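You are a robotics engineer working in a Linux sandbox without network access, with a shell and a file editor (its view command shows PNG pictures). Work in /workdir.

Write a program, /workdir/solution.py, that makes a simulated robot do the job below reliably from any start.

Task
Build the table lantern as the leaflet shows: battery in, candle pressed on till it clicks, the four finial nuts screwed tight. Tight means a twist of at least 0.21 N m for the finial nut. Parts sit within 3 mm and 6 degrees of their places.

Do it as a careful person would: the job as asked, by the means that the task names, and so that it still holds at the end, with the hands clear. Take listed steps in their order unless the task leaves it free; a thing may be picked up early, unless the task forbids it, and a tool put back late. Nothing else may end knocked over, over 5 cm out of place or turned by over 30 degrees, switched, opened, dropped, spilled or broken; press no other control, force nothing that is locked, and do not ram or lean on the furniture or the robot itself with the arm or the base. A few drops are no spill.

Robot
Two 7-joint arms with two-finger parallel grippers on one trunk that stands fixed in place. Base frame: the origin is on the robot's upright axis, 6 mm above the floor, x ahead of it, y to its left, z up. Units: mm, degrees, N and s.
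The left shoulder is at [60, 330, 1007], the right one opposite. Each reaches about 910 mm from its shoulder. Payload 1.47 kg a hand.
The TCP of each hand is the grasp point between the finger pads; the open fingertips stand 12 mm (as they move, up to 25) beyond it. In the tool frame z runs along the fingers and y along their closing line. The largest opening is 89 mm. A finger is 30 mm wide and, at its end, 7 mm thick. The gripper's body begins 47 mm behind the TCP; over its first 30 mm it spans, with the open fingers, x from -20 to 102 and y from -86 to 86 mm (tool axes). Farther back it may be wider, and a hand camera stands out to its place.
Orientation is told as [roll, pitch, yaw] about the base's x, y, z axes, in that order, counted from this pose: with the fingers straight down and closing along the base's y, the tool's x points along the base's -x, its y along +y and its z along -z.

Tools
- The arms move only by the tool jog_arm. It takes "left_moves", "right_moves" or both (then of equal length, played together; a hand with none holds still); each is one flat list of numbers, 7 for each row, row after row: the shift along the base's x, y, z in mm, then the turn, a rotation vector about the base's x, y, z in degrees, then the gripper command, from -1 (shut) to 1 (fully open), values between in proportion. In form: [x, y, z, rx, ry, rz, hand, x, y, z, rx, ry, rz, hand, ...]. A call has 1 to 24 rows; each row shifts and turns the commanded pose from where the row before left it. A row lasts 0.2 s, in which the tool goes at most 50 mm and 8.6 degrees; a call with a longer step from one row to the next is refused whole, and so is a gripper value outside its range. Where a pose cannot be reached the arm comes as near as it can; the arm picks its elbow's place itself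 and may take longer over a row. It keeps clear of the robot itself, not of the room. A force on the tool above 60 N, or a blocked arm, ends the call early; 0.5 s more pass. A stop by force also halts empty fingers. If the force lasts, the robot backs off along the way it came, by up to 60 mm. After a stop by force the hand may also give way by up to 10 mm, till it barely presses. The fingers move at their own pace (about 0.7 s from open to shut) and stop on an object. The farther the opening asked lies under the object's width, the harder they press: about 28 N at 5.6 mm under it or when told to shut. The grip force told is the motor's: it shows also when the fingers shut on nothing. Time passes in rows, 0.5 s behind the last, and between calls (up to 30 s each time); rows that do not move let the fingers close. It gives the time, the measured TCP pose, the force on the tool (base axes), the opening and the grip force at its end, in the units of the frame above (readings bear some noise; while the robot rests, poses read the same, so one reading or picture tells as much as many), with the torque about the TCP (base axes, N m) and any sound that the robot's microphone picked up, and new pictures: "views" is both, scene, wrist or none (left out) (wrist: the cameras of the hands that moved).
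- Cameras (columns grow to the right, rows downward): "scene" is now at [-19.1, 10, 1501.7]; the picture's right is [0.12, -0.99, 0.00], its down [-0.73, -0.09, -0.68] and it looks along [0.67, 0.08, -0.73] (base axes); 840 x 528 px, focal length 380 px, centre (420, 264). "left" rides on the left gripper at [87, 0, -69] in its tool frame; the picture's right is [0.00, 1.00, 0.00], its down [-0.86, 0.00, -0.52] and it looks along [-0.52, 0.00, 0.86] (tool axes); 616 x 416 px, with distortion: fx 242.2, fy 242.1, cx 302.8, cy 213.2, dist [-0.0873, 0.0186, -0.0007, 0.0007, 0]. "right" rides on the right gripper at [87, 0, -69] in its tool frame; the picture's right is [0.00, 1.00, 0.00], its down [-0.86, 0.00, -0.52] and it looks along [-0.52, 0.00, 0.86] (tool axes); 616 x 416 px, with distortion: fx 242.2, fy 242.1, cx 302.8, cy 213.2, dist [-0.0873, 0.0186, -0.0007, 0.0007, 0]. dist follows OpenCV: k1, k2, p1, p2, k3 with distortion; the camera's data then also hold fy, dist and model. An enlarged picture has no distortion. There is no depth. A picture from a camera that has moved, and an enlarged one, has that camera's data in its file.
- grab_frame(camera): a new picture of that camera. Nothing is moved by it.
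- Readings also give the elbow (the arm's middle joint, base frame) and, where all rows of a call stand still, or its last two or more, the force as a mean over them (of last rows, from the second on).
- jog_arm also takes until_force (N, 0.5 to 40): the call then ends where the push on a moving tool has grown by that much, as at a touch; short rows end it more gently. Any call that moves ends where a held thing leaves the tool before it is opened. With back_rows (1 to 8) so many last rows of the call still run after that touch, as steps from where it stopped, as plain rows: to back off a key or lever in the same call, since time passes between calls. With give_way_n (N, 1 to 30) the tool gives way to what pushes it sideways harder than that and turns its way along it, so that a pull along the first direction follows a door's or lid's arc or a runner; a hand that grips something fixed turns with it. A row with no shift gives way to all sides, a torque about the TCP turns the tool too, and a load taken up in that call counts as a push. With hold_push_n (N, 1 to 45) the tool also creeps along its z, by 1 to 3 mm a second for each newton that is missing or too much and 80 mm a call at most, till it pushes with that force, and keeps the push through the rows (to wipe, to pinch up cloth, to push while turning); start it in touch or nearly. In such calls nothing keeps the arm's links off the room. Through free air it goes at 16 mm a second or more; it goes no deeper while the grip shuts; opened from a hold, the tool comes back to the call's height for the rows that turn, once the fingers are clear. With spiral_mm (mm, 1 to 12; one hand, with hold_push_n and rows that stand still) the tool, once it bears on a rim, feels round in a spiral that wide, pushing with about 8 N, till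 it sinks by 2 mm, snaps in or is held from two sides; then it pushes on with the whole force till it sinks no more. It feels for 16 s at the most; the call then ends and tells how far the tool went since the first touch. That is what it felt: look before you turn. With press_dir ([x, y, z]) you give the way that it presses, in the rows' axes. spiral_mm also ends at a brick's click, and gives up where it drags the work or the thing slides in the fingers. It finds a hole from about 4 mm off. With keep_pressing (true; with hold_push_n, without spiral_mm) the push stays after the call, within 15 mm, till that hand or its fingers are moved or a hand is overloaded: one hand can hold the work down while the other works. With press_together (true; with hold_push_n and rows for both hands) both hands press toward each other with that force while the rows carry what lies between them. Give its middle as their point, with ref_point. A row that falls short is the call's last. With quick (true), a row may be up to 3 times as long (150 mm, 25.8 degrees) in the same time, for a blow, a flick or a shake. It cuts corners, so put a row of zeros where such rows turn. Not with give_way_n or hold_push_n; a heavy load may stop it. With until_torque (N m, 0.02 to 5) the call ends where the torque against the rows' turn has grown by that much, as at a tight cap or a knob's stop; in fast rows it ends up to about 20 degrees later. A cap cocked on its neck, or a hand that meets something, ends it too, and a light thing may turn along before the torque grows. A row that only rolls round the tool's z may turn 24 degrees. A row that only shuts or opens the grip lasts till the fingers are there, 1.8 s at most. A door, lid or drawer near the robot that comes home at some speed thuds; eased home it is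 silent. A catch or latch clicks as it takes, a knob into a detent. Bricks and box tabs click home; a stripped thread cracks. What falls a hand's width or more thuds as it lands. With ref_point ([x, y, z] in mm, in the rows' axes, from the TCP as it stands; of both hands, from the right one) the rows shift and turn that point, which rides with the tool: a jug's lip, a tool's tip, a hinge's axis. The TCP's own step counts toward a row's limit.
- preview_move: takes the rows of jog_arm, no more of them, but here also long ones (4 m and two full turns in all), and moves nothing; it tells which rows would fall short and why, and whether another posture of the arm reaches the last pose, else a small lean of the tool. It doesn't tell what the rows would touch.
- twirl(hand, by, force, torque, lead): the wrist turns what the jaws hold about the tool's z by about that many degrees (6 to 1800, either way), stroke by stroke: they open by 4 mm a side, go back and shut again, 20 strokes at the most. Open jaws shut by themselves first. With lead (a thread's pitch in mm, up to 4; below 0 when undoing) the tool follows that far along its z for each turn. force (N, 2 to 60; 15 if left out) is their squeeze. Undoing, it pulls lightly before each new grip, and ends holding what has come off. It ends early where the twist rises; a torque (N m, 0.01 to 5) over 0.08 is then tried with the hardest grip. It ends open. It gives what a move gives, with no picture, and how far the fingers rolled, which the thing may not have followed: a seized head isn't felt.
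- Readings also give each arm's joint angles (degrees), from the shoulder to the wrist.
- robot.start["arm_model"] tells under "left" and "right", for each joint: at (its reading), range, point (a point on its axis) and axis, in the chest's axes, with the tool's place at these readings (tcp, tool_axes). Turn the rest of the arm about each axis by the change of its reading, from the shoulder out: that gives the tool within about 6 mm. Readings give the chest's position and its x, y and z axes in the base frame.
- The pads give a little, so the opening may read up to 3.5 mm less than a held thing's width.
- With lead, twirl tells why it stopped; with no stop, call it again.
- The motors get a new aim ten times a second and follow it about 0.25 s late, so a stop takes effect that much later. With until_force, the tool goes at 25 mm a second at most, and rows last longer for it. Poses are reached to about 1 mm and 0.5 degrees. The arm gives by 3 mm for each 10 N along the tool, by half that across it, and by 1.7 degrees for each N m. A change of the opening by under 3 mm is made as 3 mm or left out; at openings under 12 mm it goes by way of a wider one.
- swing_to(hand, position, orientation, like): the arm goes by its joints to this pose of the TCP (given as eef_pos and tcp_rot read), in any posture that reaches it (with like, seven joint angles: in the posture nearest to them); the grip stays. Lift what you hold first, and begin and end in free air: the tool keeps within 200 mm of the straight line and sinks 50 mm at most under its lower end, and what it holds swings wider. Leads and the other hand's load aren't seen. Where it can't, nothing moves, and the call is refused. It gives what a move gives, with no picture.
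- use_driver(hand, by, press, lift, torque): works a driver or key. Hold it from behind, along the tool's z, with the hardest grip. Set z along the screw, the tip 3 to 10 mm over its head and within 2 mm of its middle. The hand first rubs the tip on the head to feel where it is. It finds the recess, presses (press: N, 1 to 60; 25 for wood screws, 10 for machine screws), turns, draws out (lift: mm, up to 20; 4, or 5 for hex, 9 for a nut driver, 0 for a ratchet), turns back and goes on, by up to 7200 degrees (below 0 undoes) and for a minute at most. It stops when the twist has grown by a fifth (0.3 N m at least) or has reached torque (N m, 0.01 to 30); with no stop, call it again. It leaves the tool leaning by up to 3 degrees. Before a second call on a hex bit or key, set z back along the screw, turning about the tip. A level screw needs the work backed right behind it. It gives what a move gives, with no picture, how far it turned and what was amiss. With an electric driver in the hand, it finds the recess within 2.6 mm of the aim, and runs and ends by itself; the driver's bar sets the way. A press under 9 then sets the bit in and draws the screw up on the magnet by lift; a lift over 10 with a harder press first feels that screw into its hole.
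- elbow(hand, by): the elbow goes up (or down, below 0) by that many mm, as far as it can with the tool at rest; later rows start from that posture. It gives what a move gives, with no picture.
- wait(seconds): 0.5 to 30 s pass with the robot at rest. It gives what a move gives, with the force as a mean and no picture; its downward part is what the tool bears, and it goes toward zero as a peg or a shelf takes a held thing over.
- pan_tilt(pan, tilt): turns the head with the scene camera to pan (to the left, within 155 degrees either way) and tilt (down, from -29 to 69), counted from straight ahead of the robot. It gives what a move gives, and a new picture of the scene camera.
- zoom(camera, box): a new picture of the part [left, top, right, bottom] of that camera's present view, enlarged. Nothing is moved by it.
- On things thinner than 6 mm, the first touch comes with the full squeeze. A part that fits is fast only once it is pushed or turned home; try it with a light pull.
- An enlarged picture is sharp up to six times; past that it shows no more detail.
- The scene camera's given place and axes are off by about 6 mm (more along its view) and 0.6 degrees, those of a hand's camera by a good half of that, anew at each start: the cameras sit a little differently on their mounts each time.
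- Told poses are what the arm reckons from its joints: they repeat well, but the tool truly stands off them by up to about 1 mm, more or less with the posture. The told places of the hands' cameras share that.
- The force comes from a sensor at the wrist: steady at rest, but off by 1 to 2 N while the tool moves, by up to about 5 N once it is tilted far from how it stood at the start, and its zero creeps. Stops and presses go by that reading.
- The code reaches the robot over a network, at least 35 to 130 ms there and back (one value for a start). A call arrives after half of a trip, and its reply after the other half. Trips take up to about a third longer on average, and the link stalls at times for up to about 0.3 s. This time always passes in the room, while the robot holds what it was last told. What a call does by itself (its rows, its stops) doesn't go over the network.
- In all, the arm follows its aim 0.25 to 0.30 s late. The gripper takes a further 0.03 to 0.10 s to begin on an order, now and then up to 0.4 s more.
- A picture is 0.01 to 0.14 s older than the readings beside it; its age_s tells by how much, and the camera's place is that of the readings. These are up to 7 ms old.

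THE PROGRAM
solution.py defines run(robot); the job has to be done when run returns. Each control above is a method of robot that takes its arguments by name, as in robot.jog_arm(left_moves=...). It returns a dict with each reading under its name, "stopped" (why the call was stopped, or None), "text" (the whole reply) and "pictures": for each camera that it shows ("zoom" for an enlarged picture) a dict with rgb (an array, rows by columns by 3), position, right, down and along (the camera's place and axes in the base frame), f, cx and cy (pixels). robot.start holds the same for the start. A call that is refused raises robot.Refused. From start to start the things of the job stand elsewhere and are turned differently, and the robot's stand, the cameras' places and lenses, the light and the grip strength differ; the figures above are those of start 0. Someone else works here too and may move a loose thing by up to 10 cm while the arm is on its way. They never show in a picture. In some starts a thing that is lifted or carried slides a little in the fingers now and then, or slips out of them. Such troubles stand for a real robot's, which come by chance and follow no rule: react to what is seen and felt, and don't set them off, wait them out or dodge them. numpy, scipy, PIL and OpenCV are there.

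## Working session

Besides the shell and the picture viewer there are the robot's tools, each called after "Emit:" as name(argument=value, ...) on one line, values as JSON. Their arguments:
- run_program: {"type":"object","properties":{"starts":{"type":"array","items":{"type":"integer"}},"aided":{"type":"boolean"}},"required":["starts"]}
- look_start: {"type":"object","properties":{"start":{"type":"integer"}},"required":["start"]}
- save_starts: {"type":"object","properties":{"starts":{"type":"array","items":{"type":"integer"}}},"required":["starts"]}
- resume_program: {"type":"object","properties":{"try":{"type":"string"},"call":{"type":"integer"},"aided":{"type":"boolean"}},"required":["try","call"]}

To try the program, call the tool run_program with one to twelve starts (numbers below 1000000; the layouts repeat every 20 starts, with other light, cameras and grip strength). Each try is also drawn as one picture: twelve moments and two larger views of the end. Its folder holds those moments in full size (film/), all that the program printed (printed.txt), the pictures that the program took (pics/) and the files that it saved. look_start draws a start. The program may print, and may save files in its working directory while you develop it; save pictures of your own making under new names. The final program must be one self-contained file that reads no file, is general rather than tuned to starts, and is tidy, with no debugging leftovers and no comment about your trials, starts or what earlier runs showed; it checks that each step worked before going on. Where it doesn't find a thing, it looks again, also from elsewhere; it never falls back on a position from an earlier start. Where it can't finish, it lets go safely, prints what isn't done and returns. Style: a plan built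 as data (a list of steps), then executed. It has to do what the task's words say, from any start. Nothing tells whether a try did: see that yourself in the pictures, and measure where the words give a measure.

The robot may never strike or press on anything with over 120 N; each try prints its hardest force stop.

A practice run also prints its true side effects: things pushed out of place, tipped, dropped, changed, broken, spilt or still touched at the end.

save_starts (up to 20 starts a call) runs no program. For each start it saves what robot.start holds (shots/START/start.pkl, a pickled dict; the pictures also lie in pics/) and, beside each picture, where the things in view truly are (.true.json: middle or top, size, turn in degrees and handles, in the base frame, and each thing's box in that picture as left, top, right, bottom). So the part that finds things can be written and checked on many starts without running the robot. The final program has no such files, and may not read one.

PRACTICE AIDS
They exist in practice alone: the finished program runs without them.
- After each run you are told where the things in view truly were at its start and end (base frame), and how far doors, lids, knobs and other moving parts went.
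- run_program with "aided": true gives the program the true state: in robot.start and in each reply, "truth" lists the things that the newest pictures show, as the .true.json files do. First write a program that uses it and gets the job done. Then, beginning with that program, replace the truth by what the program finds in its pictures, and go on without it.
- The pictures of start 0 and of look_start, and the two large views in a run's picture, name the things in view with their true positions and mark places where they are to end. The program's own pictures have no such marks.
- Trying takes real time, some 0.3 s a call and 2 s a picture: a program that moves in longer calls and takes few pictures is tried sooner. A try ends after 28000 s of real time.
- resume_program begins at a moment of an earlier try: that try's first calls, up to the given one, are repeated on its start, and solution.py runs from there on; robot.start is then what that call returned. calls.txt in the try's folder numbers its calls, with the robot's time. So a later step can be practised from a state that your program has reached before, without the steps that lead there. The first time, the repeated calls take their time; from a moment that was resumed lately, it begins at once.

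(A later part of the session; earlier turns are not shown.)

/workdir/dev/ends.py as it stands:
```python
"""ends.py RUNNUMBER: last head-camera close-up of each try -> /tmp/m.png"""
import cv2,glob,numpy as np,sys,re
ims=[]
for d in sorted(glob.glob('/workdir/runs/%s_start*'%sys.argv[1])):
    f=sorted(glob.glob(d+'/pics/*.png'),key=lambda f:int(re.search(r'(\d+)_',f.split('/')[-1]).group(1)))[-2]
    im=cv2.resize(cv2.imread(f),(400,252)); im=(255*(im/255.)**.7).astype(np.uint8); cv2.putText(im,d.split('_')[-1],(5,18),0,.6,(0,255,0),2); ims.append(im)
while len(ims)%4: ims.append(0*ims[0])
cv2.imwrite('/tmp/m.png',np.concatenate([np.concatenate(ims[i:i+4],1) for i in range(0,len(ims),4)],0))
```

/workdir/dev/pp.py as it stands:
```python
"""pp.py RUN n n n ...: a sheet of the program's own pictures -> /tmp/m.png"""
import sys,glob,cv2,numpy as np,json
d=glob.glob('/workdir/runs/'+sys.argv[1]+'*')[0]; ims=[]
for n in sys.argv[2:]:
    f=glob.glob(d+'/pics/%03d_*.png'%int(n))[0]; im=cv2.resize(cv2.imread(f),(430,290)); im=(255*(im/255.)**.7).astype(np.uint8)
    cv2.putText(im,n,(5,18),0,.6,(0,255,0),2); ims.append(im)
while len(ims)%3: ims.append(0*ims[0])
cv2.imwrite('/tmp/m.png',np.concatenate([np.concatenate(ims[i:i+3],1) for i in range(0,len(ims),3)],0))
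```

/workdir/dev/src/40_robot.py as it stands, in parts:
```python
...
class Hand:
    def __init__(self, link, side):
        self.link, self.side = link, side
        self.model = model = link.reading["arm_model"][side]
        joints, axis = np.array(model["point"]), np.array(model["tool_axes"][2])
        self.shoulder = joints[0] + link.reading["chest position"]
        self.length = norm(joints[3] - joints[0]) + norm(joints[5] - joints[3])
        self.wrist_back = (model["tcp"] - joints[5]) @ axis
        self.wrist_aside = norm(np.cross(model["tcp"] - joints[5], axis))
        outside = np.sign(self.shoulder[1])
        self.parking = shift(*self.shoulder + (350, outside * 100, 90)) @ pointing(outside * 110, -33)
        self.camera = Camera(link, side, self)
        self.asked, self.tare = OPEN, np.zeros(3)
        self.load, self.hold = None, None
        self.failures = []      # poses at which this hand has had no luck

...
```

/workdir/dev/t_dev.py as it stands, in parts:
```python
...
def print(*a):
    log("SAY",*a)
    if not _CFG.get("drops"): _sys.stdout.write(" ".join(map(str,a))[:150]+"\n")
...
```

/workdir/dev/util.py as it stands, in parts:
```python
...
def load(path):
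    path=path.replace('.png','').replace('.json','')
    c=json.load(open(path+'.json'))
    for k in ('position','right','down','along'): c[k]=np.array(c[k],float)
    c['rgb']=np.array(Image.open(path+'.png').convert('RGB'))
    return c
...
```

Emit:
run_program(starts=[37,59,66,67,68,69,70,71,72,73,74,75])

```text
start 37: the program ran to its end; ended at 2267 s after 1269 calls; force stops 0; side effects: none; picture: runs/070_start37/film.png
truly, at the start (base frame, mm): lantern base middle [826.0, -8.0, 829.0], turned -84.0 degrees; lantern battery middle [770.0, 271.0, 756.0], turned -89.0 degrees; grooved post middle [615.0, 223.0, 815.0], turned -89.0 degrees; skirt board middle [575.0, -228.0, 763.0], turned -87.0 degrees; lattice panel middle [582.0, -351.0, 795.0], turned -87.0 degrees; grooved post middle [617.0, 158.0, 815.0], turned -89.0 degrees; skirt board middle [625.0, -225.0, 763.0], turned -87.0 degrees; lattice panel middle [632.0, -348.0, 795.0], turned -87.0 degrees; grooved post middle [550.0, 222.0, 815.0], turned -89.0 degrees; skirt board middle [675.0, -221.0, 763.0], turned -87.0 degrees; lattice panel middle [682.0, -345.0, 795.0], turned -87.0 degrees; grooved post middle [552.0, 157.0, 815.0], turned -89.0 degrees; skirt board middle [725.0, -218.0, 763.0], turned -87.0 degrees; lattice panel middle [732.0, -342.0, 795.0], turned -87.0 degrees; top frame middle [593.0, 331.0, 758.0], turned -89.0 degrees; lantern roof middle [743.0, 358.0, 767.0], turned -89.0 degrees
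truly, at the end (base frame, mm): lantern base middle [573.0, 1.0, 829.0], turned -88.0 degrees; lantern battery middle [573.0, 1.0, 776.0], turned -88.0 degrees; grooved post middle [519.0, 50.0, 831.0], turned -87.0 degrees; skirt board middle [625.0, 3.0, 783.0], turned -87.0 degrees; lattice panel middle [625.0, 3.0, 851.0], turned 93.0 degrees; grooved post middle [523.0, -53.0, 831.0], turned -88.0 degrees; skirt board middle [571.0, 53.0, 783.0], turned -178.0 degrees; lattice panel middle [571.0, 52.0, 851.0], turned 2.0 degrees; grooved post middle [623.0, 55.0, 831.0], turned -89.0 degrees; skirt board middle [576.0, -51.0, 783.0], turned -177.0 degrees; lattice panel middle [575.0, -51.0, 851.0], turned 3.0 degrees; grooved post middle [627.0, -49.0, 831.0], turned -88.0 degrees; skirt board middle [521.0, -2.0, 783.0], turned -88.0 degrees; lattice panel middle [522.0, -2.0, 851.0], turned 93.0 degrees; top frame middle [573.0, 0.0, 906.0], turned -88.0 degrees; lantern roof middle [573.0, 1.0, 925.0], turned -118.0 degrees
lattice panel 4: the lattice panel has slipped out of the fingers
finial nut 4 tight: the finial nut has slipped out of the fingers
The lantern is built.

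start 59: the program ran to its end; ended at 2425 s after 1454 calls; force stops 0; side effects: none; picture: runs/070_start59/film.png
truly, at the start (base frame, mm): lantern base middle [745.0, 62.0, 825.0], turned -101.0 degrees; lantern battery middle [745.0, 362.0, 751.0], turned -92.0 degrees; grooved post middle [588.0, 323.0, 811.0], turned -92.0 degrees; skirt board middle [607.0, -171.0, 759.0], turned -98.0 degrees; lattice panel middle [590.0, -294.0, 790.0], turned -98.0 degrees; grooved post middle [585.0, 258.0, 811.0], turned -92.0 degrees; skirt board middle [656.0, -178.0, 759.0], turned -98.0 degrees; lattice panel middle [639.0, -300.0, 790.0], turned -98.0 degrees; grooved post middle [523.0, 326.0, 811.0], turned -92.0 degrees; skirt board middle [706.0, -184.0, 759.0], turned -98.0 degrees; lattice panel middle [689.0, -307.0, 790.0], turned -98.0 degrees; grooved post middle [520.0, 261.0, 811.0], turned -92.0 degrees; skirt board middle [755.0, -191.0, 759.0], turned -98.0 degrees; lattice panel middle [738.0, -314.0, 790.0], turned -98.0 degrees; top frame middle [572.0, 432.0, 754.0], turned -92.0 degrees; lantern roof middle [723.0, 450.0, 763.0], turned -92.0 degrees
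truly, at the end (base frame, mm): lantern base middle [576.0, 43.0, 825.0], turned -90.0 degrees; lantern battery middle [576.0, 43.0, 772.0], turned -89.0 degrees; grooved post middle [524.0, 95.0, 827.0], turned -91.0 degrees; skirt board middle [628.0, 43.0, 779.0], turned 90.0 degrees; lattice panel middle [629.0, 44.0, 846.0], turned -90.0 degrees; grooved post middle [524.0, -8.0, 827.0], turned -90.0 degrees; skirt board middle [575.0, 95.0, 779.0], turned 180.0 degrees; lattice panel middle [576.0, 96.0, 846.0], turned -180.0 degrees; grooved post middle [628.0, 95.0, 827.0], turned -90.0 degrees; skirt board middle [523.0, 44.0, 779.0], turned -90.0 degrees; lattice panel middle [576.0, -8.0, 846.0], turned -180.0 degrees; grooved post middle [628.0, -8.0, 827.0], turned -92.0 degrees; skirt board middle [576.0, -9.0, 779.0], turned 0.0 degrees; lattice panel middle [524.0, 44.0, 846.0], turned -90.0 degrees; top frame middle [576.0, 44.0, 902.0], turned -90.0 degrees; lantern roof middle [576.0, 43.0, 921.0], turned -120.0 degrees
skirt board 3: the skirt board has slipped out of the fingers
finial nut 1 tight: the finial nut has slipped out of the fingers
finial nut 3 tight: the finial nut has slipped out of the fingers
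The lantern is built.

start 66: the program ran to its end; ended at 2333 s after 1401 calls; force stops 0; side effects: none; picture: runs/070_start66/film.png
truly, at the start (base frame, mm): lantern base middle [760.0, 31.0, 840.0], turned -82.0 degrees; lantern battery middle [783.0, 338.0, 766.0], turned -91.0 degrees; grooved post middle [627.0, 295.0, 826.0], turned -91.0 degrees; skirt board middle [577.0, -224.0, 774.0], turned -88.0 degrees; lattice panel middle [581.0, -348.0, 805.0], turned -88.0 degrees; grooved post middle [626.0, 230.0, 826.0], turned -91.0 degrees; skirt board middle [627.0, -222.0, 774.0], turned -88.0 degrees; lattice panel middle [631.0, -346.0, 805.0], turned -88.0 degrees; grooved post middle [562.0, 296.0, 826.0], turned -91.0 degrees; skirt board middle [677.0, -220.0, 774.0], turned -88.0 degrees; lattice panel middle [681.0, -344.0, 805.0], turned -88.0 degrees; grooved post middle [561.0, 231.0, 826.0], turned -91.0 degrees; skirt board middle [727.0, -219.0, 774.0], turned -88.0 degrees; lattice panel middle [731.0, -342.0, 805.0], turned -88.0 degrees; top frame middle [609.0, 403.0, 769.0], turned -91.0 degrees; lantern roof middle [759.0, 425.0, 778.0], turned -91.0 degrees
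truly, at the end (base frame, mm): lantern base middle [572.0, 14.0, 840.0], turned -90.0 degrees; lantern battery middle [572.0, 14.0, 787.0], turned -90.0 degrees; grooved post middle [520.0, 65.0, 842.0], turned -90.0 degrees; skirt board middle [624.0, 14.0, 794.0], turned -90.0 degrees; lattice panel middle [624.0, 14.0, 861.0], turned 90.0 degrees; grooved post middle [520.0, -38.0, 842.0], turned -89.0 degrees; skirt board middle [572.0, 65.0, 794.0], turned 180.0 degrees; lattice panel middle [572.0, 66.0, 861.0], turned 0.0 degrees; grooved post middle [624.0, 66.0, 842.0], turned -90.0 degrees; skirt board middle [572.0, -38.0, 794.0], turned -180.0 degrees; lattice panel middle [572.0, -38.0, 861.0], turned 0.0 degrees; grooved post middle [624.0, -38.0, 842.0], turned -90.0 degrees; skirt board middle [520.0, 14.0, 794.0], turned -90.0 degrees; lattice panel middle [520.0, 14.0, 861.0], turned 90.0 degrees; top frame middle [572.0, 13.0, 917.0], turned -90.0 degrees; lantern roof middle [572.0, 13.0, 936.0], turned -120.0 degrees
finial nut 4 tight: the nut bears only 0.20 N m
The lantern is built.

start 67: the program ran to its end; ended at 2674 s after 1607 calls; force stops 0; side effects: none; picture: runs/070_start67/film.png
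truly, at the start (base frame, mm): lantern base middle [766.0, 23.0, 844.0], turned -89.0 degrees; lantern battery middle [783.0, 373.0, 770.0], turned -82.0 degrees; grooved post middle [635.0, 308.0, 830.0], turned -82.0 degrees; skirt board middle [603.0, -153.0, 778.0], turned -101.0 degrees; lattice panel middle [579.0, -274.0, 809.0], turned -101.0 degrees; grooved post middle [644.0, 243.0, 830.0], turned -82.0 degrees; skirt board middle [652.0, -162.0, 778.0], turned -101.0 degrees; lattice panel middle [628.0, -284.0, 809.0], turned -101.0 degrees; grooved post middle [571.0, 299.0, 830.0], turned -82.0 degrees; skirt board middle [701.0, -172.0, 778.0], turned -101.0 degrees; lattice panel middle [678.0, -293.0, 809.0], turned -101.0 degrees; grooved post middle [579.0, 235.0, 830.0], turned -82.0 degrees; skirt board middle [750.0, -181.0, 778.0], turned -101.0 degrees; lattice panel middle [727.0, -303.0, 809.0], turned -101.0 degrees; top frame middle [601.0, 412.0, 773.0], turned -82.0 degrees; lantern roof middle [746.0, 456.0, 782.0], turned -82.0 degrees
truly, at the end (base frame, mm): lantern base middle [564.0, 43.0, 844.0], turned -92.0 degrees; grooved post middle [513.0, 96.0, 846.0], turned -91.0 degrees; grooved post middle [510.0, -7.0, 846.0], turned -92.0 degrees; skirt board middle [565.0, 95.0, 798.0], turned 178.0 degrees; grooved post middle [617.0, 94.0, 846.0], turned -93.0 degrees; skirt board middle [563.0, -9.0, 798.0], turned 178.0 degrees; lattice panel middle [563.0, -8.0, 865.0], turned 178.0 degrees; grooved post middle [614.0, -10.0, 846.0], turned -92.0 degrees; skirt board middle [512.0, 45.0, 798.0], turned 88.0 degrees; lattice panel middle [512.0, 45.0, 865.0], turned -91.0 degrees; top frame middle [564.0, 43.0, 921.0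], turned -92.0 degrees; lantern roof middle [564.0, 43.0, 940.0], turned -122.0 degrees; finial nut middle [614.0, -10.0, 940.0], turned 113.0 degrees; finial nut middle [513.0, 97.0, 940.0], turned 163.0 degrees; finial nut middle [510.0, -7.0, 940.0], turned -130.0 degrees; finial nut middle [617.0, 94.0, 940.0], turned -136.0 degrees
candle pressed on: the candle is not where it was
finial nut 1 tight: the finial nut has slipped out of the fingers
finial nut 3 tight: the nut bears only 0.18 N m
finial nut 4 tight: the finial nut has slipped out of the fingers
The lantern is built.

start 68: the program ran to its end; ended at 3560 s after 1940 calls; force stops 0; side effects: none; picture: runs/070_start68/film.png
truly, at the start (base frame, mm): lantern base middle [744.0, 46.0, 830.0], turned -79.0 degrees; lantern battery middle [746.0, 350.0, 756.0], turned -83.0 degrees; grooved post middle [598.0, 286.0, 815.0], turned -83.0 degrees; skirt board middle [604.0, -227.0, 763.0], turned -93.0 degrees; lattice panel middle [597.0, -351.0, 795.0], turned -93.0 degrees; grooved post middle [606.0, 221.0, 815.0], turned -83.0 degrees; skirt board middle [654.0, -229.0, 763.0], turned -93.0 degrees; lattice panel middle [647.0, -353.0, 795.0], turned -93.0 degrees; grooved post middle [533.0, 278.0, 815.0], turned -83.0 degrees; skirt board middle [704.0, -232.0, 763.0], turned -93.0 degrees; lattice panel middle [697.0, -356.0, 795.0], turned -93.0 degrees; grooved post middle [541.0, 213.0, 815.0], turned -83.0 degrees; skirt board middle [754.0, -235.0, 763.0], turned -93.0 degrees; lattice panel middle [747.0, -358.0, 795.0], turned -93.0 degrees; top frame middle [564.0, 390.0, 758.0], turned -83.0 degrees; lantern roof middle [710.0, 433.0, 767.0], turned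 -83.0 degrees
truly, at the end (base frame, mm): lantern base middle [563.0, 17.0, 830.0], turned -89.0 degrees; lantern battery middle [563.0, 17.0, 776.0], turned -90.0 degrees; grooved post middle [511.0, 69.0, 831.0], turned -89.0 degrees; skirt board middle [615.0, 18.0, 783.0], turned -90.0 degrees; lattice panel middle [615.0, 18.0, 851.0], turned 90.0 degrees; grooved post middle [512.0, -35.0, 831.0], turned -89.0 degrees; skirt board middle [563.0, 69.0, 783.0], turned -179.0 degrees; lattice panel middle [564.0, -34.0, 851.0], turned 1.0 degrees; grooved post middle [615.0, 69.0, 831.0], turned -89.0 degrees; skirt board middle [511.0, 16.0, 783.0], turned -89.0 degrees; lattice panel middle [512.0, 17.0, 851.0], turned 90.0 degrees; grooved post middle [615.0, -34.0, 831.0], turned -89.0 degrees; skirt board middle [564.0, -35.0, 783.0], turned 1.0 degrees; lattice panel middle [563.0, 69.0, 851.0], turned 0.0 degrees; top frame middle [563.0, 17.0, 906.0], turned -90.0 degrees; lantern roof middle [563.0, 17.0, 925.0], turned -120.0 degrees
skirt board 3: the skirt board has slipped out of the fingers
lattice panel 2: the lattice panel has slipped out of the fingers
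lattice panel 4: the lattice panel is not where it was
The lantern is built.

start 69: the program ran to its end; ended at 2013 s after 1105 calls; force stops 0; side effects: none; picture: runs/070_start69/film.png
truly, at the start (base frame, mm): lantern base middle [800.0, 96.0, 827.0], turned -88.0 degrees; lantern battery middle [775.0, 392.0, 753.0], turned -86.0 degrees; grooved post middle [624.0, 336.0, 813.0], turned -86.0 degrees; skirt board middle [584.0, -206.0, 761.0], turned -79.0 degrees; lattice panel middle [609.0, -327.0, 792.0], turned -79.0 degrees; grooved post middle [628.0, 272.0, 813.0], turned -86.0 degrees; skirt board middle [633.0, -196.0, 761.0], turned -79.0 degrees; lattice panel middle [658.0, -317.0, 792.0], turned -79.0 degrees; grooved post middle [559.0, 332.0, 813.0], turned -86.0 degrees; skirt board middle [682.0, -186.0, 761.0], turned -79.0 degrees; lattice panel middle [707.0, -307.0, 792.0], turned -79.0 degrees; grooved post middle [563.0, 267.0, 813.0], turned -86.0 degrees; skirt board middle [731.0, -176.0, 761.0], turned -79.0 degrees; lattice panel middle [756.0, -297.0, 792.0], turned -79.0 degrees; top frame middle [596.0, 443.0, 756.0], turned -86.0 degrees; lantern roof middle [744.0, 477.0, 765.0], turned -86.0 degrees
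truly, at the end (base frame, mm): lantern base middle [578.0, 26.0, 827.0], turned -85.0 degrees; lantern battery middle [578.0, 26.0, 774.0], turned -85.0 degrees; grooved post middle [522.0, 74.0, 829.0], turned -85.0 degrees; skirt board middle [630.0, 31.0, 781.0], turned 95.0 degrees; grooved post middle [531.0, -30.0, 829.0], turned -84.0 degrees; skirt board middle [574.0, 78.0, 781.0], turned -175.0 degrees; lattice panel middle [573.0, 79.0, 848.0], turned 5.0 degrees; grooved post middle [625.0, 83.0, 829.0], turned -85.0 degrees; skirt board middle [583.0, -26.0, 781.0], turned -175.0 degrees; lattice panel middle [583.0, -25.0, 848.0], turned 5.0 degrees; grooved post middle [634.0, -21.0, 829.0], turned -85.0 degrees; skirt board middle [526.0, 21.0, 781.0], turned -85.0 degrees; lattice panel middle [527.0, 22.0, 848.0], turned 95.0 degrees; top frame middle [578.0, 25.0, 904.0], turned -85.0 degrees; lantern roof middle [578.0, 26.0, 923.0], turned -115.0 degrees; electric candle middle [578.0, 26.0, 802.0], turned -85.0 degrees
The lantern is built.

start 70: the program ran to its end; ended at 3567 s after 2015 calls; force stops 0; side effects: none; picture: runs/070_start70/film.png
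truly, at the start (base frame, mm): lantern base middle [759.0, 40.0, 830.0], turned -74.0 degrees; grooved post middle [636.0, 316.0, 816.0], turned -91.0 degrees; skirt board middle [618.0, -159.0, 764.0], turned -106.0 degrees; lattice panel middle [585.0, -278.0, 796.0], turned -106.0 degrees; grooved post middle [635.0, 251.0, 816.0], turned -91.0 degrees; skirt board middle [666.0, -172.0, 764.0], turned -106.0 degrees; lattice panel middle [633.0, -292.0, 796.0], turned -106.0 degrees; grooved post middle [571.0, 317.0, 816.0], turned -91.0 degrees; skirt board middle [715.0, -186.0, 764.0], turned -106.0 degrees; lattice panel middle [681.0, -305.0, 796.0], turned -106.0 degrees; grooved post middle [570.0, 252.0, 816.0], turned -91.0 degrees; skirt board middle [763.0, -199.0, 764.0], turned -106.0 degrees; lattice panel middle [729.0, -319.0, 796.0], turned -106.0 degrees; top frame middle [617.0, 424.0, 759.0], turned -91.0 degrees; lantern roof middle [767.0, 447.0, 768.0], turned -91.0 degrees; electric candle middle [726.0, 360.0, 785.0], turned -91.0 degrees
truly, at the end (base frame, mm): lantern base middle [574.0, 37.0, 830.0], turned -93.0 degrees; grooved post middle [520.0, -12.0, 832.0], turned -92.0 degrees; skirt board middle [626.0, 35.0, 784.0], turned 88.0 degrees; lattice panel middle [625.0, 35.0, 852.0], turned -92.0 degrees; grooved post middle [628.0, 87.0, 832.0], turned -93.0 degrees; skirt board middle [576.0, 89.0, 784.0], turned -2.0 degrees; lattice panel middle [576.0, 89.0, 852.0], turned 178.0 degrees; grooved post middle [524.0, 91.0, 832.0], turned -92.0 degrees; skirt board middle [572.0, -14.0, 784.0], turned 177.0 degrees; lattice panel middle [572.0, -14.0, 852.0], turned 177.0 degrees; grooved post middle [624.0, -17.0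, 832.0], turned -92.0 degrees; skirt board middle [522.0, 39.0, 784.0], turned 88.0 degrees; lattice panel middle [522.0, 39.0, 852.0], turned -92.0 degrees; top frame middle [575.0, 38.0, 907.0], turned -93.0 degrees; lantern roof middle [575.0, 37.0, 926.0], turned -124.0 degrees; electric candle middle [574.0, 37.0, 805.0], turned -92.0 degrees
battery in: the battery has slipped out of the fingers
battery in: the battery lies the other way round
battery in: the battery lies the other way round
battery in: the battery lies the other way round
battery in: the battery lies the other way round
battery in: the battery lies the other way round
battery in: the battery lies the other way round
battery in: the battery lies the other way round
battery in: the battery lies the other way round
battery in: the battery lies the other way round
post 2: the post has slipped out of the fingers
roof: the roof is not where it was
The lantern is built.

start 71: the program ran to its end; ended at 2180 s after 1228 calls; force stops 0; side effects: none; picture: runs/070_start71/film.png
truly, at the start (base frame, mm): lantern base middle [762.0, 49.0, 827.0], turned -87.0 degrees; lantern battery middle [767.0, 320.0, 753.0], turned -90.0 degrees; grooved post middle [612.0, 275.0, 813.0], turned -90.0 degrees; skirt board middle [592.0, -226.0, 761.0], turned -94.0 degrees; lattice panel middle [584.0, -350.0, 792.0], turned -94.0 degrees; grooved post middle [612.0, 210.0, 813.0], turned -90.0 degrees; skirt board middle [642.0, -229.0, 761.0], turned -94.0 degrees; lattice panel middle [634.0, -353.0, 792.0], turned -94.0 degrees; grooved post middle [547.0, 275.0, 813.0], turned -90.0 degrees; skirt board middle [692.0, -233.0, 761.0], turned -94.0 degrees; lattice panel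 middle [684.0, -356.0, 792.0], turned -94.0 degrees; grooved post middle [547.0, 210.0, 813.0], turned -90.0 degrees; skirt board middle [742.0, -236.0, 761.0], turned -94.0 degrees; lattice panel middle [734.0, -360.0, 792.0], turned -94.0 degrees; top frame middle [592.0, 383.0, 756.0], turned -90.0 degrees; lantern roof middle [742.0, 407.0, 765.0], turned -90.0 degrees
truly, at the end (base frame, mm): lantern base middle [569.0, 16.0, 827.0], turned -88.0 degrees; lantern battery middle [569.0, 16.0, 773.0], turned -88.0 degrees; grooved post middle [515.0, 66.0, 829.0], turned -89.0 degrees; skirt board middle [620.0, 18.0, 781.0], turned -88.0 degrees; lattice panel middle [621.0, 18.0, 848.0], turned -88.0 degrees; grooved post middle [518.0, -37.0, 829.0], turned -88.0 degrees; skirt board middle [568.0, 68.0, 781.0], turned -178.0 degrees; lattice panel middle [567.0, 68.0, 848.0], turned -178.0 degrees; grooved post middle [619.0, 70.0, 829.0], turned -88.0 degrees; skirt board middle [570.0, -36.0, 781.0], turned -178.0 degrees; lattice panel middle [570.0, -36.0, 848.0], turned -178.0 degrees; grooved post middle [623.0, -34.0, 829.0], turned -89.0 degrees; skirt board middle [516.0, 14.0, 781.0], turned -88.0 degrees; lattice panel middle [516.0, 15.0, 848.0], turned -88.0 degrees; top frame middle [569.0, 16.0, 904.0], turned -89.0 degrees; lantern roof middle [570.0, 16.0, 923.0], turned -118.0 degrees
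finial nut 3 tight: the fingers did not close on the finial nut
The lantern is built.

start 72: the program ran to its end; ended at 2400 s after 1334 calls; force stops 0; side effects: none; picture: runs/070_start72/film.png
truly, at the start (base frame, mm): lantern base middle [781.0, 28.0, 836.0], turned -91.0 degrees; lantern battery middle [790.0, 331.0, 763.0], turned -92.0 degrees; grooved post middle [634.0, 293.0, 822.0], turned -92.0 degrees; skirt board middle [571.0, -280.0, 770.0], turned -81.0 degrees; lattice panel middle [590.0, -402.0, 802.0], turned -81.0 degrees; grooved post middle [631.0, 228.0, 822.0], turned -92.0 degrees; skirt board middle [620.0, -272.0, 770.0], turned -81.0 degrees; lattice panel middle [639.0, -395.0, 802.0], turned -81.0 degrees; grooved post middle [569.0, 296.0, 822.0], turned -92.0 degrees; skirt board middle [670.0, -265.0, 770.0], turned -81.0 degrees; lattice panel middle [688.0, -387.0, 802.0], turned -81.0 degrees; grooved post middle [566.0, 231.0, 822.0], turned -92.0 degrees; skirt board middle [719.0, -257.0, 770.0], turned -81.0 degrees; lattice panel middle [738.0, -380.0, 802.0], turned -81.0 degrees; top frame middle [618.0, 402.0, 765.0], turned -92.0 degrees; lantern roof middle [769.0, 419.0, 774.0], turned -92.0 degrees
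truly, at the end (base frame, mm): lantern base middle [571.0, 13.0, 836.0], turned -87.0 degrees; grooved post middle [516.0, 62.0, 838.0], turned -87.0 degrees; skirt board middle [623.0, 17.0, 790.0], turned 93.0 degrees; grooved post middle [522.0, -42.0, 838.0], turned -87.0 degrees; skirt board middle [567.0, 65.0, 790.0], turned 4.0 degrees; lattice panel middle [567.0, 65.0, 858.0], turned 4.0 degrees; grooved post middle [620.0, 68.0, 838.0], turned -87.0 degrees; skirt board middle [575.0, -38.0, 790.0], turned 4.0 degrees; lattice panel middle [575.0, -39.0, 858.0], turned -176.0 degrees; grooved post middle [626.0, -35.0, 838.0], turned -86.0 degrees; skirt board middle [519.0, 10.0, 790.0], turned 93.0 degrees; lattice panel middle [518.0, 9.0, 858.0], turned 93.0 degrees; top frame middle [570.0, 13.0, 913.0], turned -87.0 degrees; lantern roof middle [571.0, 13.0, 932.0], turned -117.0 degrees; electric candle middle [571.0, 13.0, 811.0], turned -87.0 degrees; finial nut middle [626.0, -35.0, 933.0], turned -127.0 degrees
lattice panel 3: the lattice panel has slipped out of the fingers
finial nut 1 tight: the fingers did not close on the finial nut
The lantern is built.

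start 73: the program ran to its end; ended at 2247 s after 1267 calls; force stops 0; side effects: none; picture: runs/070_start73/film.png
truly, at the start (base frame, mm): lantern base middle [750.0, 76.0, 842.0], turned -82.0 degrees; lantern battery middle [771.0, 353.0, 769.0], turned -82.0 degrees; grooved post middle [624.0, 286.0, 828.0], turned -82.0 degrees; skirt board middle [603.0, -174.0, 776.0], turned -96.0 degrees; lattice panel middle [590.0, -297.0, 808.0], turned -96.0 degrees; grooved post middle [633.0, 222.0, 828.0], turned -82.0 degrees; skirt board middle [652.0, -179.0, 776.0], turned -96.0 degrees; lattice panel middle [640.0, -303.0, 808.0], turned -96.0 degrees; grooved post middle [559.0, 277.0, 828.0], turned -82.0 degrees; skirt board middle [702.0, -184.0, 776.0], turned -96.0 degrees; lattice panel middle [689.0, -308.0, 808.0], turned -96.0 degrees; grooved post middle [569.0, 213.0, 828.0], turned -82.0 degrees; skirt board middle [752.0, -190.0, 776.0], turned -96.0 degrees; lattice panel middle [739.0, -313.0, 808.0], turned -96.0 degrees; top frame middle [588.0, 390.0, 771.0], turned -82.0 degrees; lantern roof middle [733.0, 436.0, 780.0], turned -82.0 degrees
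truly, at the end (base frame, mm): lantern base middle [569.0, 42.0, 842.0], turned -89.0 degrees; lantern battery middle [569.0, 42.0, 789.0], turned -89.0 degrees; grooved post middle [516.0, 93.0, 844.0], turned -89.0 degrees; skirt board middle [621.0, 43.0, 796.0], turned 91.0 degrees; lattice panel middle [621.0, 42.0, 864.0], turned -89.0 degrees; grooved post middle [517.0, -11.0, 844.0], turned -88.0 degrees; skirt board middle [568.0, 93.0, 796.0], turned -179.0 degrees; lattice panel middle [568.0, 94.0, 864.0], turned -179.0 degrees; grooved post middle [621.0, 94.0, 844.0], turned -89.0 degrees; skirt board middle [570.0, -10.0, 796.0], turned -179.0 degrees; lattice panel middle [569.0, -10.0, 864.0], turned -179.0 degrees; grooved post middle [622.0, -10.0, 844.0], turned -90.0 degrees; skirt board middle [517.0, 41.0, 796.0], turned 91.0 degrees; lattice panel middle [517.0, 41.0, 864.0], turned -90.0 degrees; top frame middle [569.0, 41.0, 919.0], turned -90.0 degrees; lantern roof middle [569.0, 42.0, 938.0], turned -119.0 degrees
The lantern is built.

start 74: the program ran to its end; ended at 3184 s after 1771 calls; force stops 0; side effects: none; picture: runs/070_start74/film.png
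truly, at the start (base frame, mm): lantern base middle [781.0, 46.0, 839.0], turned -85.0 degrees; lantern battery middle [771.0, 344.0, 765.0], turned -90.0 degrees; grooved post middle [615.0, 300.0, 825.0], turned -90.0 degrees; skirt board middle [572.0, -169.0, 773.0], turned -84.0 degrees; lattice panel middle [585.0, -292.0, 804.0], turned -84.0 degrees; grooved post middle [615.0, 235.0, 825.0], turned -90.0 degrees; skirt board middle [622.0, -164.0, 773.0], turned -84.0 degrees; lattice panel middle [635.0, -287.0, 804.0], turned -84.0 degrees; grooved post middle [550.0, 300.0, 825.0], turned -90.0 degrees; skirt board middle [672.0, -158.0, 773.0], turned -84.0 degrees; lattice panel middle [685.0, -282.0, 804.0], turned -84.0 degrees; grooved post middle [550.0, 235.0, 825.0], turned -90.0 degrees; skirt board middle [721.0, -153.0, 773.0], turned -84.0 degrees; lattice panel middle [734.0, -277.0, 804.0], turned -84.0 degrees; top frame middle [596.0, 408.0, 768.0], turned -90.0 degrees; lantern roof middle [746.0, 431.0, 777.0], turned -90.0 degrees
truly, at the end (base frame, mm): lantern base middle [584.0, 28.0, 839.0], turned -86.0 degrees; grooved post middle [529.0, 77.0, 841.0], turned -86.0 degrees; skirt board middle [637.0, 32.0, 793.0], turned 93.0 degrees; lattice panel middle [582.0, -295.0, 804.0], turned -83.0 degrees; grooved post middle [536.0, -27.0, 841.0], turned -85.0 degrees; skirt board middle [581.0, 80.0, 793.0], turned -176.0 degrees; lattice panel middle [631.0, -289.0, 804.0], turned -83.0 degrees; grooved post middle [633.0, 84.0, 841.0], turned -86.0 degrees; skirt board middle [588.0, -23.0, 793.0], turned 3.0 degrees; lattice panel middle [681.0, -282.0, 804.0], turned -83.0 degrees; grooved post middle [640.0, -20.0,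 841.0], turned -87.0 degrees; skirt board middle [187.0, 77.0, 48.0], turned -167.0 degrees; lattice panel middle [731.0, -276.0, 804.0], turned -83.0 degrees; top frame middle [596.0, 408.0, 768.0], turned -90.0 degrees; lantern roof middle [746.0, 431.0, 777.0], turned -90.0 degrees; electric candle middle [584.0, 28.0, 814.0], turned -87.0 degrees
skirt board 4: the skirt board has slipped out of the fingers
skirt board 4: the skirt board is not where it was
skirt board 4: the skirt board lies where it cannot be gripped
skirt board 4: the skirt board lies where it cannot be gripped
skirt board 4: the skirt board is nowhere to be found
Not done: skirt board 4; lattice panel 1; lattice panel 2; lattice panel 3; lattice panel 4; top frame; finial nut 1 tight; finial nut 2 tight; finial nut 3 tight; finial nut 4 tight; roof; hands clear

start 75: the program ran to its end; ended at 2275 s after 1317 calls; force stops 0; side effects: none; picture: runs/070_start75/film.png
truly, at the start (base frame, mm): lantern base middle [828.0, -1.0, 831.0], turned -91.0 degrees; lantern battery middle [786.0, 262.0, 757.0], turned -101.0 degrees; grooved post middle [625.0, 248.0, 816.0], turned -101.0 degrees; skirt board middle [582.0, -222.0, 764.0], turned -87.0 degrees; lattice panel middle [588.0, -345.0, 796.0], turned -87.0 degrees; grooved post middle [613.0, 184.0, 816.0], turned -101.0 degrees; skirt board middle [632.0, -219.0, 764.0], turned -87.0 degrees; lattice panel middle [638.0, -343.0, 796.0], turned -87.0 degrees; grooved post middle [561.0, 260.0, 816.0], turned -101.0 degrees; skirt board middle [682.0, -217.0, 764.0], turned -87.0 degrees; lattice panel middle [688.0, -341.0, 796.0], turned -87.0 degrees; grooved post middle [549.0, 197.0, 816.0], turned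 -101.0 degrees; skirt board middle [732.0, -215.0, 764.0], turned -87.0 degrees; lattice panel middle [738.0, -338.0, 796.0], turned -87.0 degrees; top frame middle [626.0, 358.0, 759.0], turned -101.0 degrees; lantern roof middle [778.0, 352.0, 768.0], turned -101.0 degrees
truly, at the end (base frame, mm): lantern base middle [561.0, 11.0, 831.0], turned -90.0 degrees; grooved post middle [509.0, 63.0, 832.0], turned -90.0 degrees; grooved post middle [509.0, -41.0, 832.0], turned -91.0 degrees; grooved post middle [613.0, 62.0, 832.0], turned -91.0 degrees; skirt board middle [561.0, -41.0, 784.0], turned 180.0 degrees; lattice panel middle [561.0, -42.0, 852.0], turned 0.0 degrees; grooved post middle [613.0, -42.0, 832.0], turned -89.0 degrees; skirt board middle [509.0, 11.0, 784.0], turned -90.0 degrees; lattice panel middle [510.0, 11.0, 852.0], turned 90.0 degrees; top frame middle [561.0, 11.0, 907.0], turned -90.0 degrees; lantern roof middle [561.0, 10.0, 926.0], turned -120.0 degrees; electric candle middle [561.0, 11.0, 806.0], turned -91.0 degrees; finial nut middle [613.0, 62.0, 927.0], turned -130.0 degrees; finial nut middle [613.0, -42.0, 927.0], turned -130.0 degrees; finial nut middle [509.0, 63.0, 927.0], turned -133.0 degrees; finial nut middle [509.0, -41.0, 927.0], turned -130.0 degrees
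draw the base within reach: the base does not come to the workplace
The lantern is built.
```

```bash
cd /workdir/dev; python3 ends.py 070; cp /tmp/m.png /tmp/ends.png; python3 - <<'E'
import json,glob,os,numpy as np
def pics(run):
    for f in sorted(glob.glob('/workdir/runs/%s/pics/*_zoom.json'%run),key=lambda f:int(os.path.basename(f).split('_')[0])):
        yield int(os.path.basename(f).split('_')[0]),json.load(open(f))
def centred(j,p):
    d=np.subtract(p,j['position']); z=d@j['along']; return abs(j['cx']+j['f']*(d@j['right'])/z-420)<170 and abs(j['cy']+j['f']*(d@j['down'])/z-264)<170
s=[n for n,j in pics('070_start70') if j['position'][2]>1400 and j['f']>2100 and centred(j,(574,37,780))]
print(s[:40]); os.system('python3 pp.py 070_start70 '+' '.join(map(str,s[:15]))+'; cp /tmp/m.png /tmp/b70.png')
s=[n for n,j in pics('070_start74') if j['position'][2]>1400 and j['f']>2100]
print(s[-30:]); os.system('python3 pp.py 070_start74 '+' '.join(map(str,s[-15:])))
E
```

```text
[]
[1137, 1181, 1225, 1269, 1313, 1322, 1335, 1354, 1404, 1421, 1440, 1474, 1491, 1495, 1526, 1561, 1578, 1582, 1586, 1616, 1686, 1690, 1707, 1724, 1741, 1760, 1764, 1768, 1825, 1829]Traceback (most recent call last):
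  File "/workdir/dev/pp.py", line 8, in <module>
    cv2.imwrite('/tmp/m.png',np.concatenate([np.concatenate(ims[i:i+3],1) for i in range(0,len(ims),3)],0))
                             ~~~~~~~~~~~~~~^^^^^^^^^^^^^^^^^^^^^^^^^^^^^^^^^^^^^^^^^^^^^^^^^^^^^^^^^^^^^^^
ValueError: need at least one array to concatenate
```

View /tmp/ends.png

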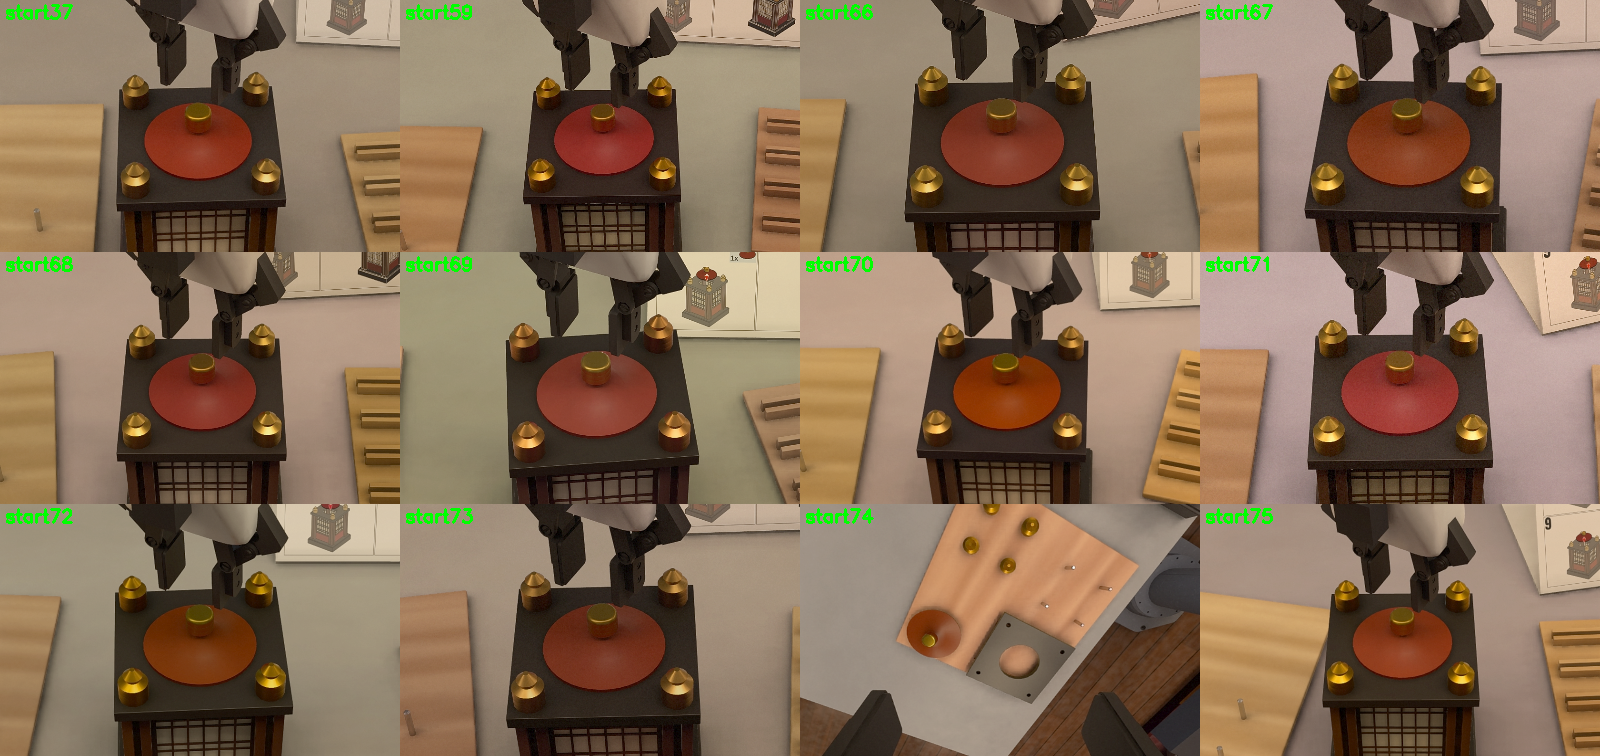

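View /tmp/b70.png

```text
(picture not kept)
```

View /tmp/m.png

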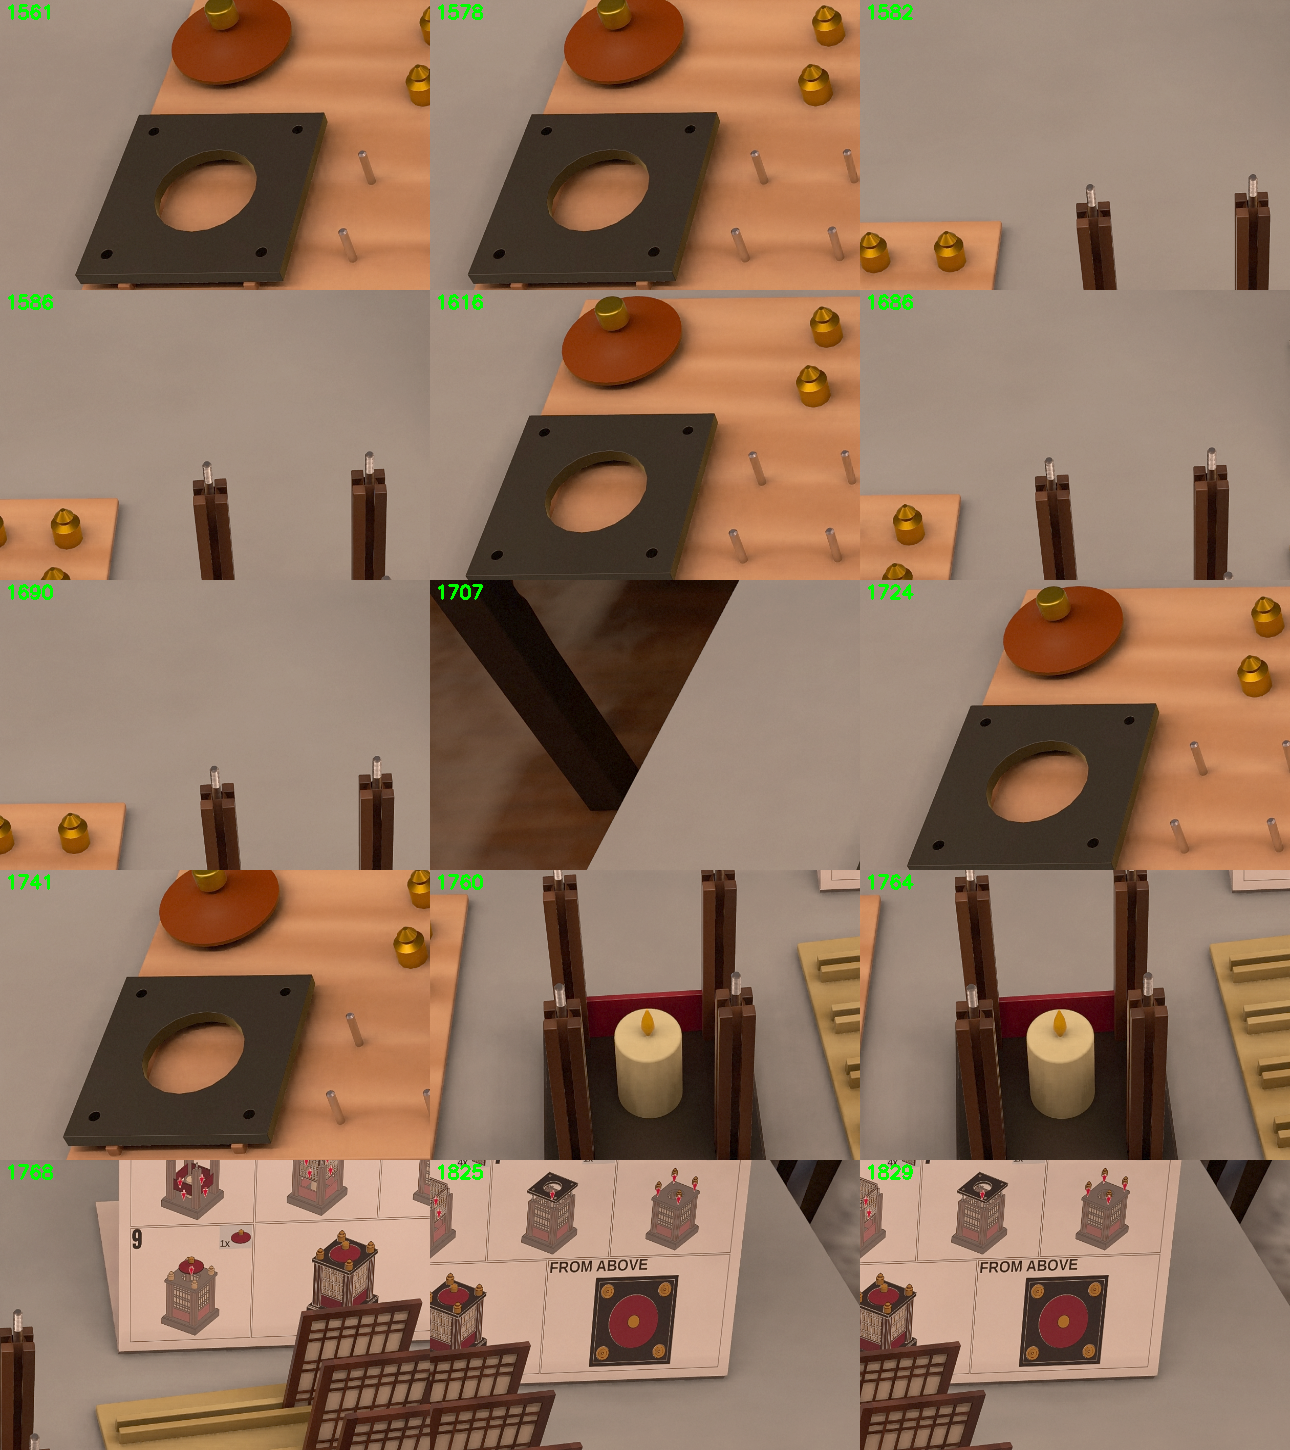

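```bash
cd /workdir/dev; python3 - <<'E'
import json,glob,os,numpy as np
def pics(run):
    for f in sorted(glob.glob('/workdir/runs/%s/pics/*_zoom.json'%run),key=lambda f:int(os.path.basename(f).split('_')[0])):
        yield int(os.path.basename(f).split('_')[0]),json.load(open(f))
P=list(pics('070_start70')); print(len(P),P[0][0],P[-1][0])
s=[n for n,j in P if j['position'][2]>1400 and j['f']>1950 and n<900]
print(s); s=[s[int(i)] for i in np.linspace(0,len(s)-1,18)]; os.system('python3 pp.py 070_start70 '+' '.join(map(str,s))+'; cp /tmp/m.png /tmp/b70.png')
P=list(pics('070_start74')); print(len(P),P[0][0])
s=[n for n,j in P if j['position'][2]>1400 and 580<n<800]
print(s); s=[s[int(i)] for i in np.linspace(0,len(s)-1,15)]; os.system('python3 pp.py 070_start74 '+' '.join(map(str,s)))
E
```

```text
785 5 2088
[174, 186, 196, 220, 242, 272, 294, 319, 340, 364, 386, 416, 438, 461, 482, 501, 522, 544, 565, 587, 608, 620, 631, 644, 660, 673, 689, 701, 717, 730, 746, 758, 774, 786, 803, 815, 831, 843, 859, 872, 883]
746 4
[581, 586, 600, 605, 619, 623, 627, 631, 636, 648, 663, 667, 671, 675, 679, 692, 707, 711, 715, 719, 723, 736, 750, 754, 758, 762, 766, 779, 793, 797]
```

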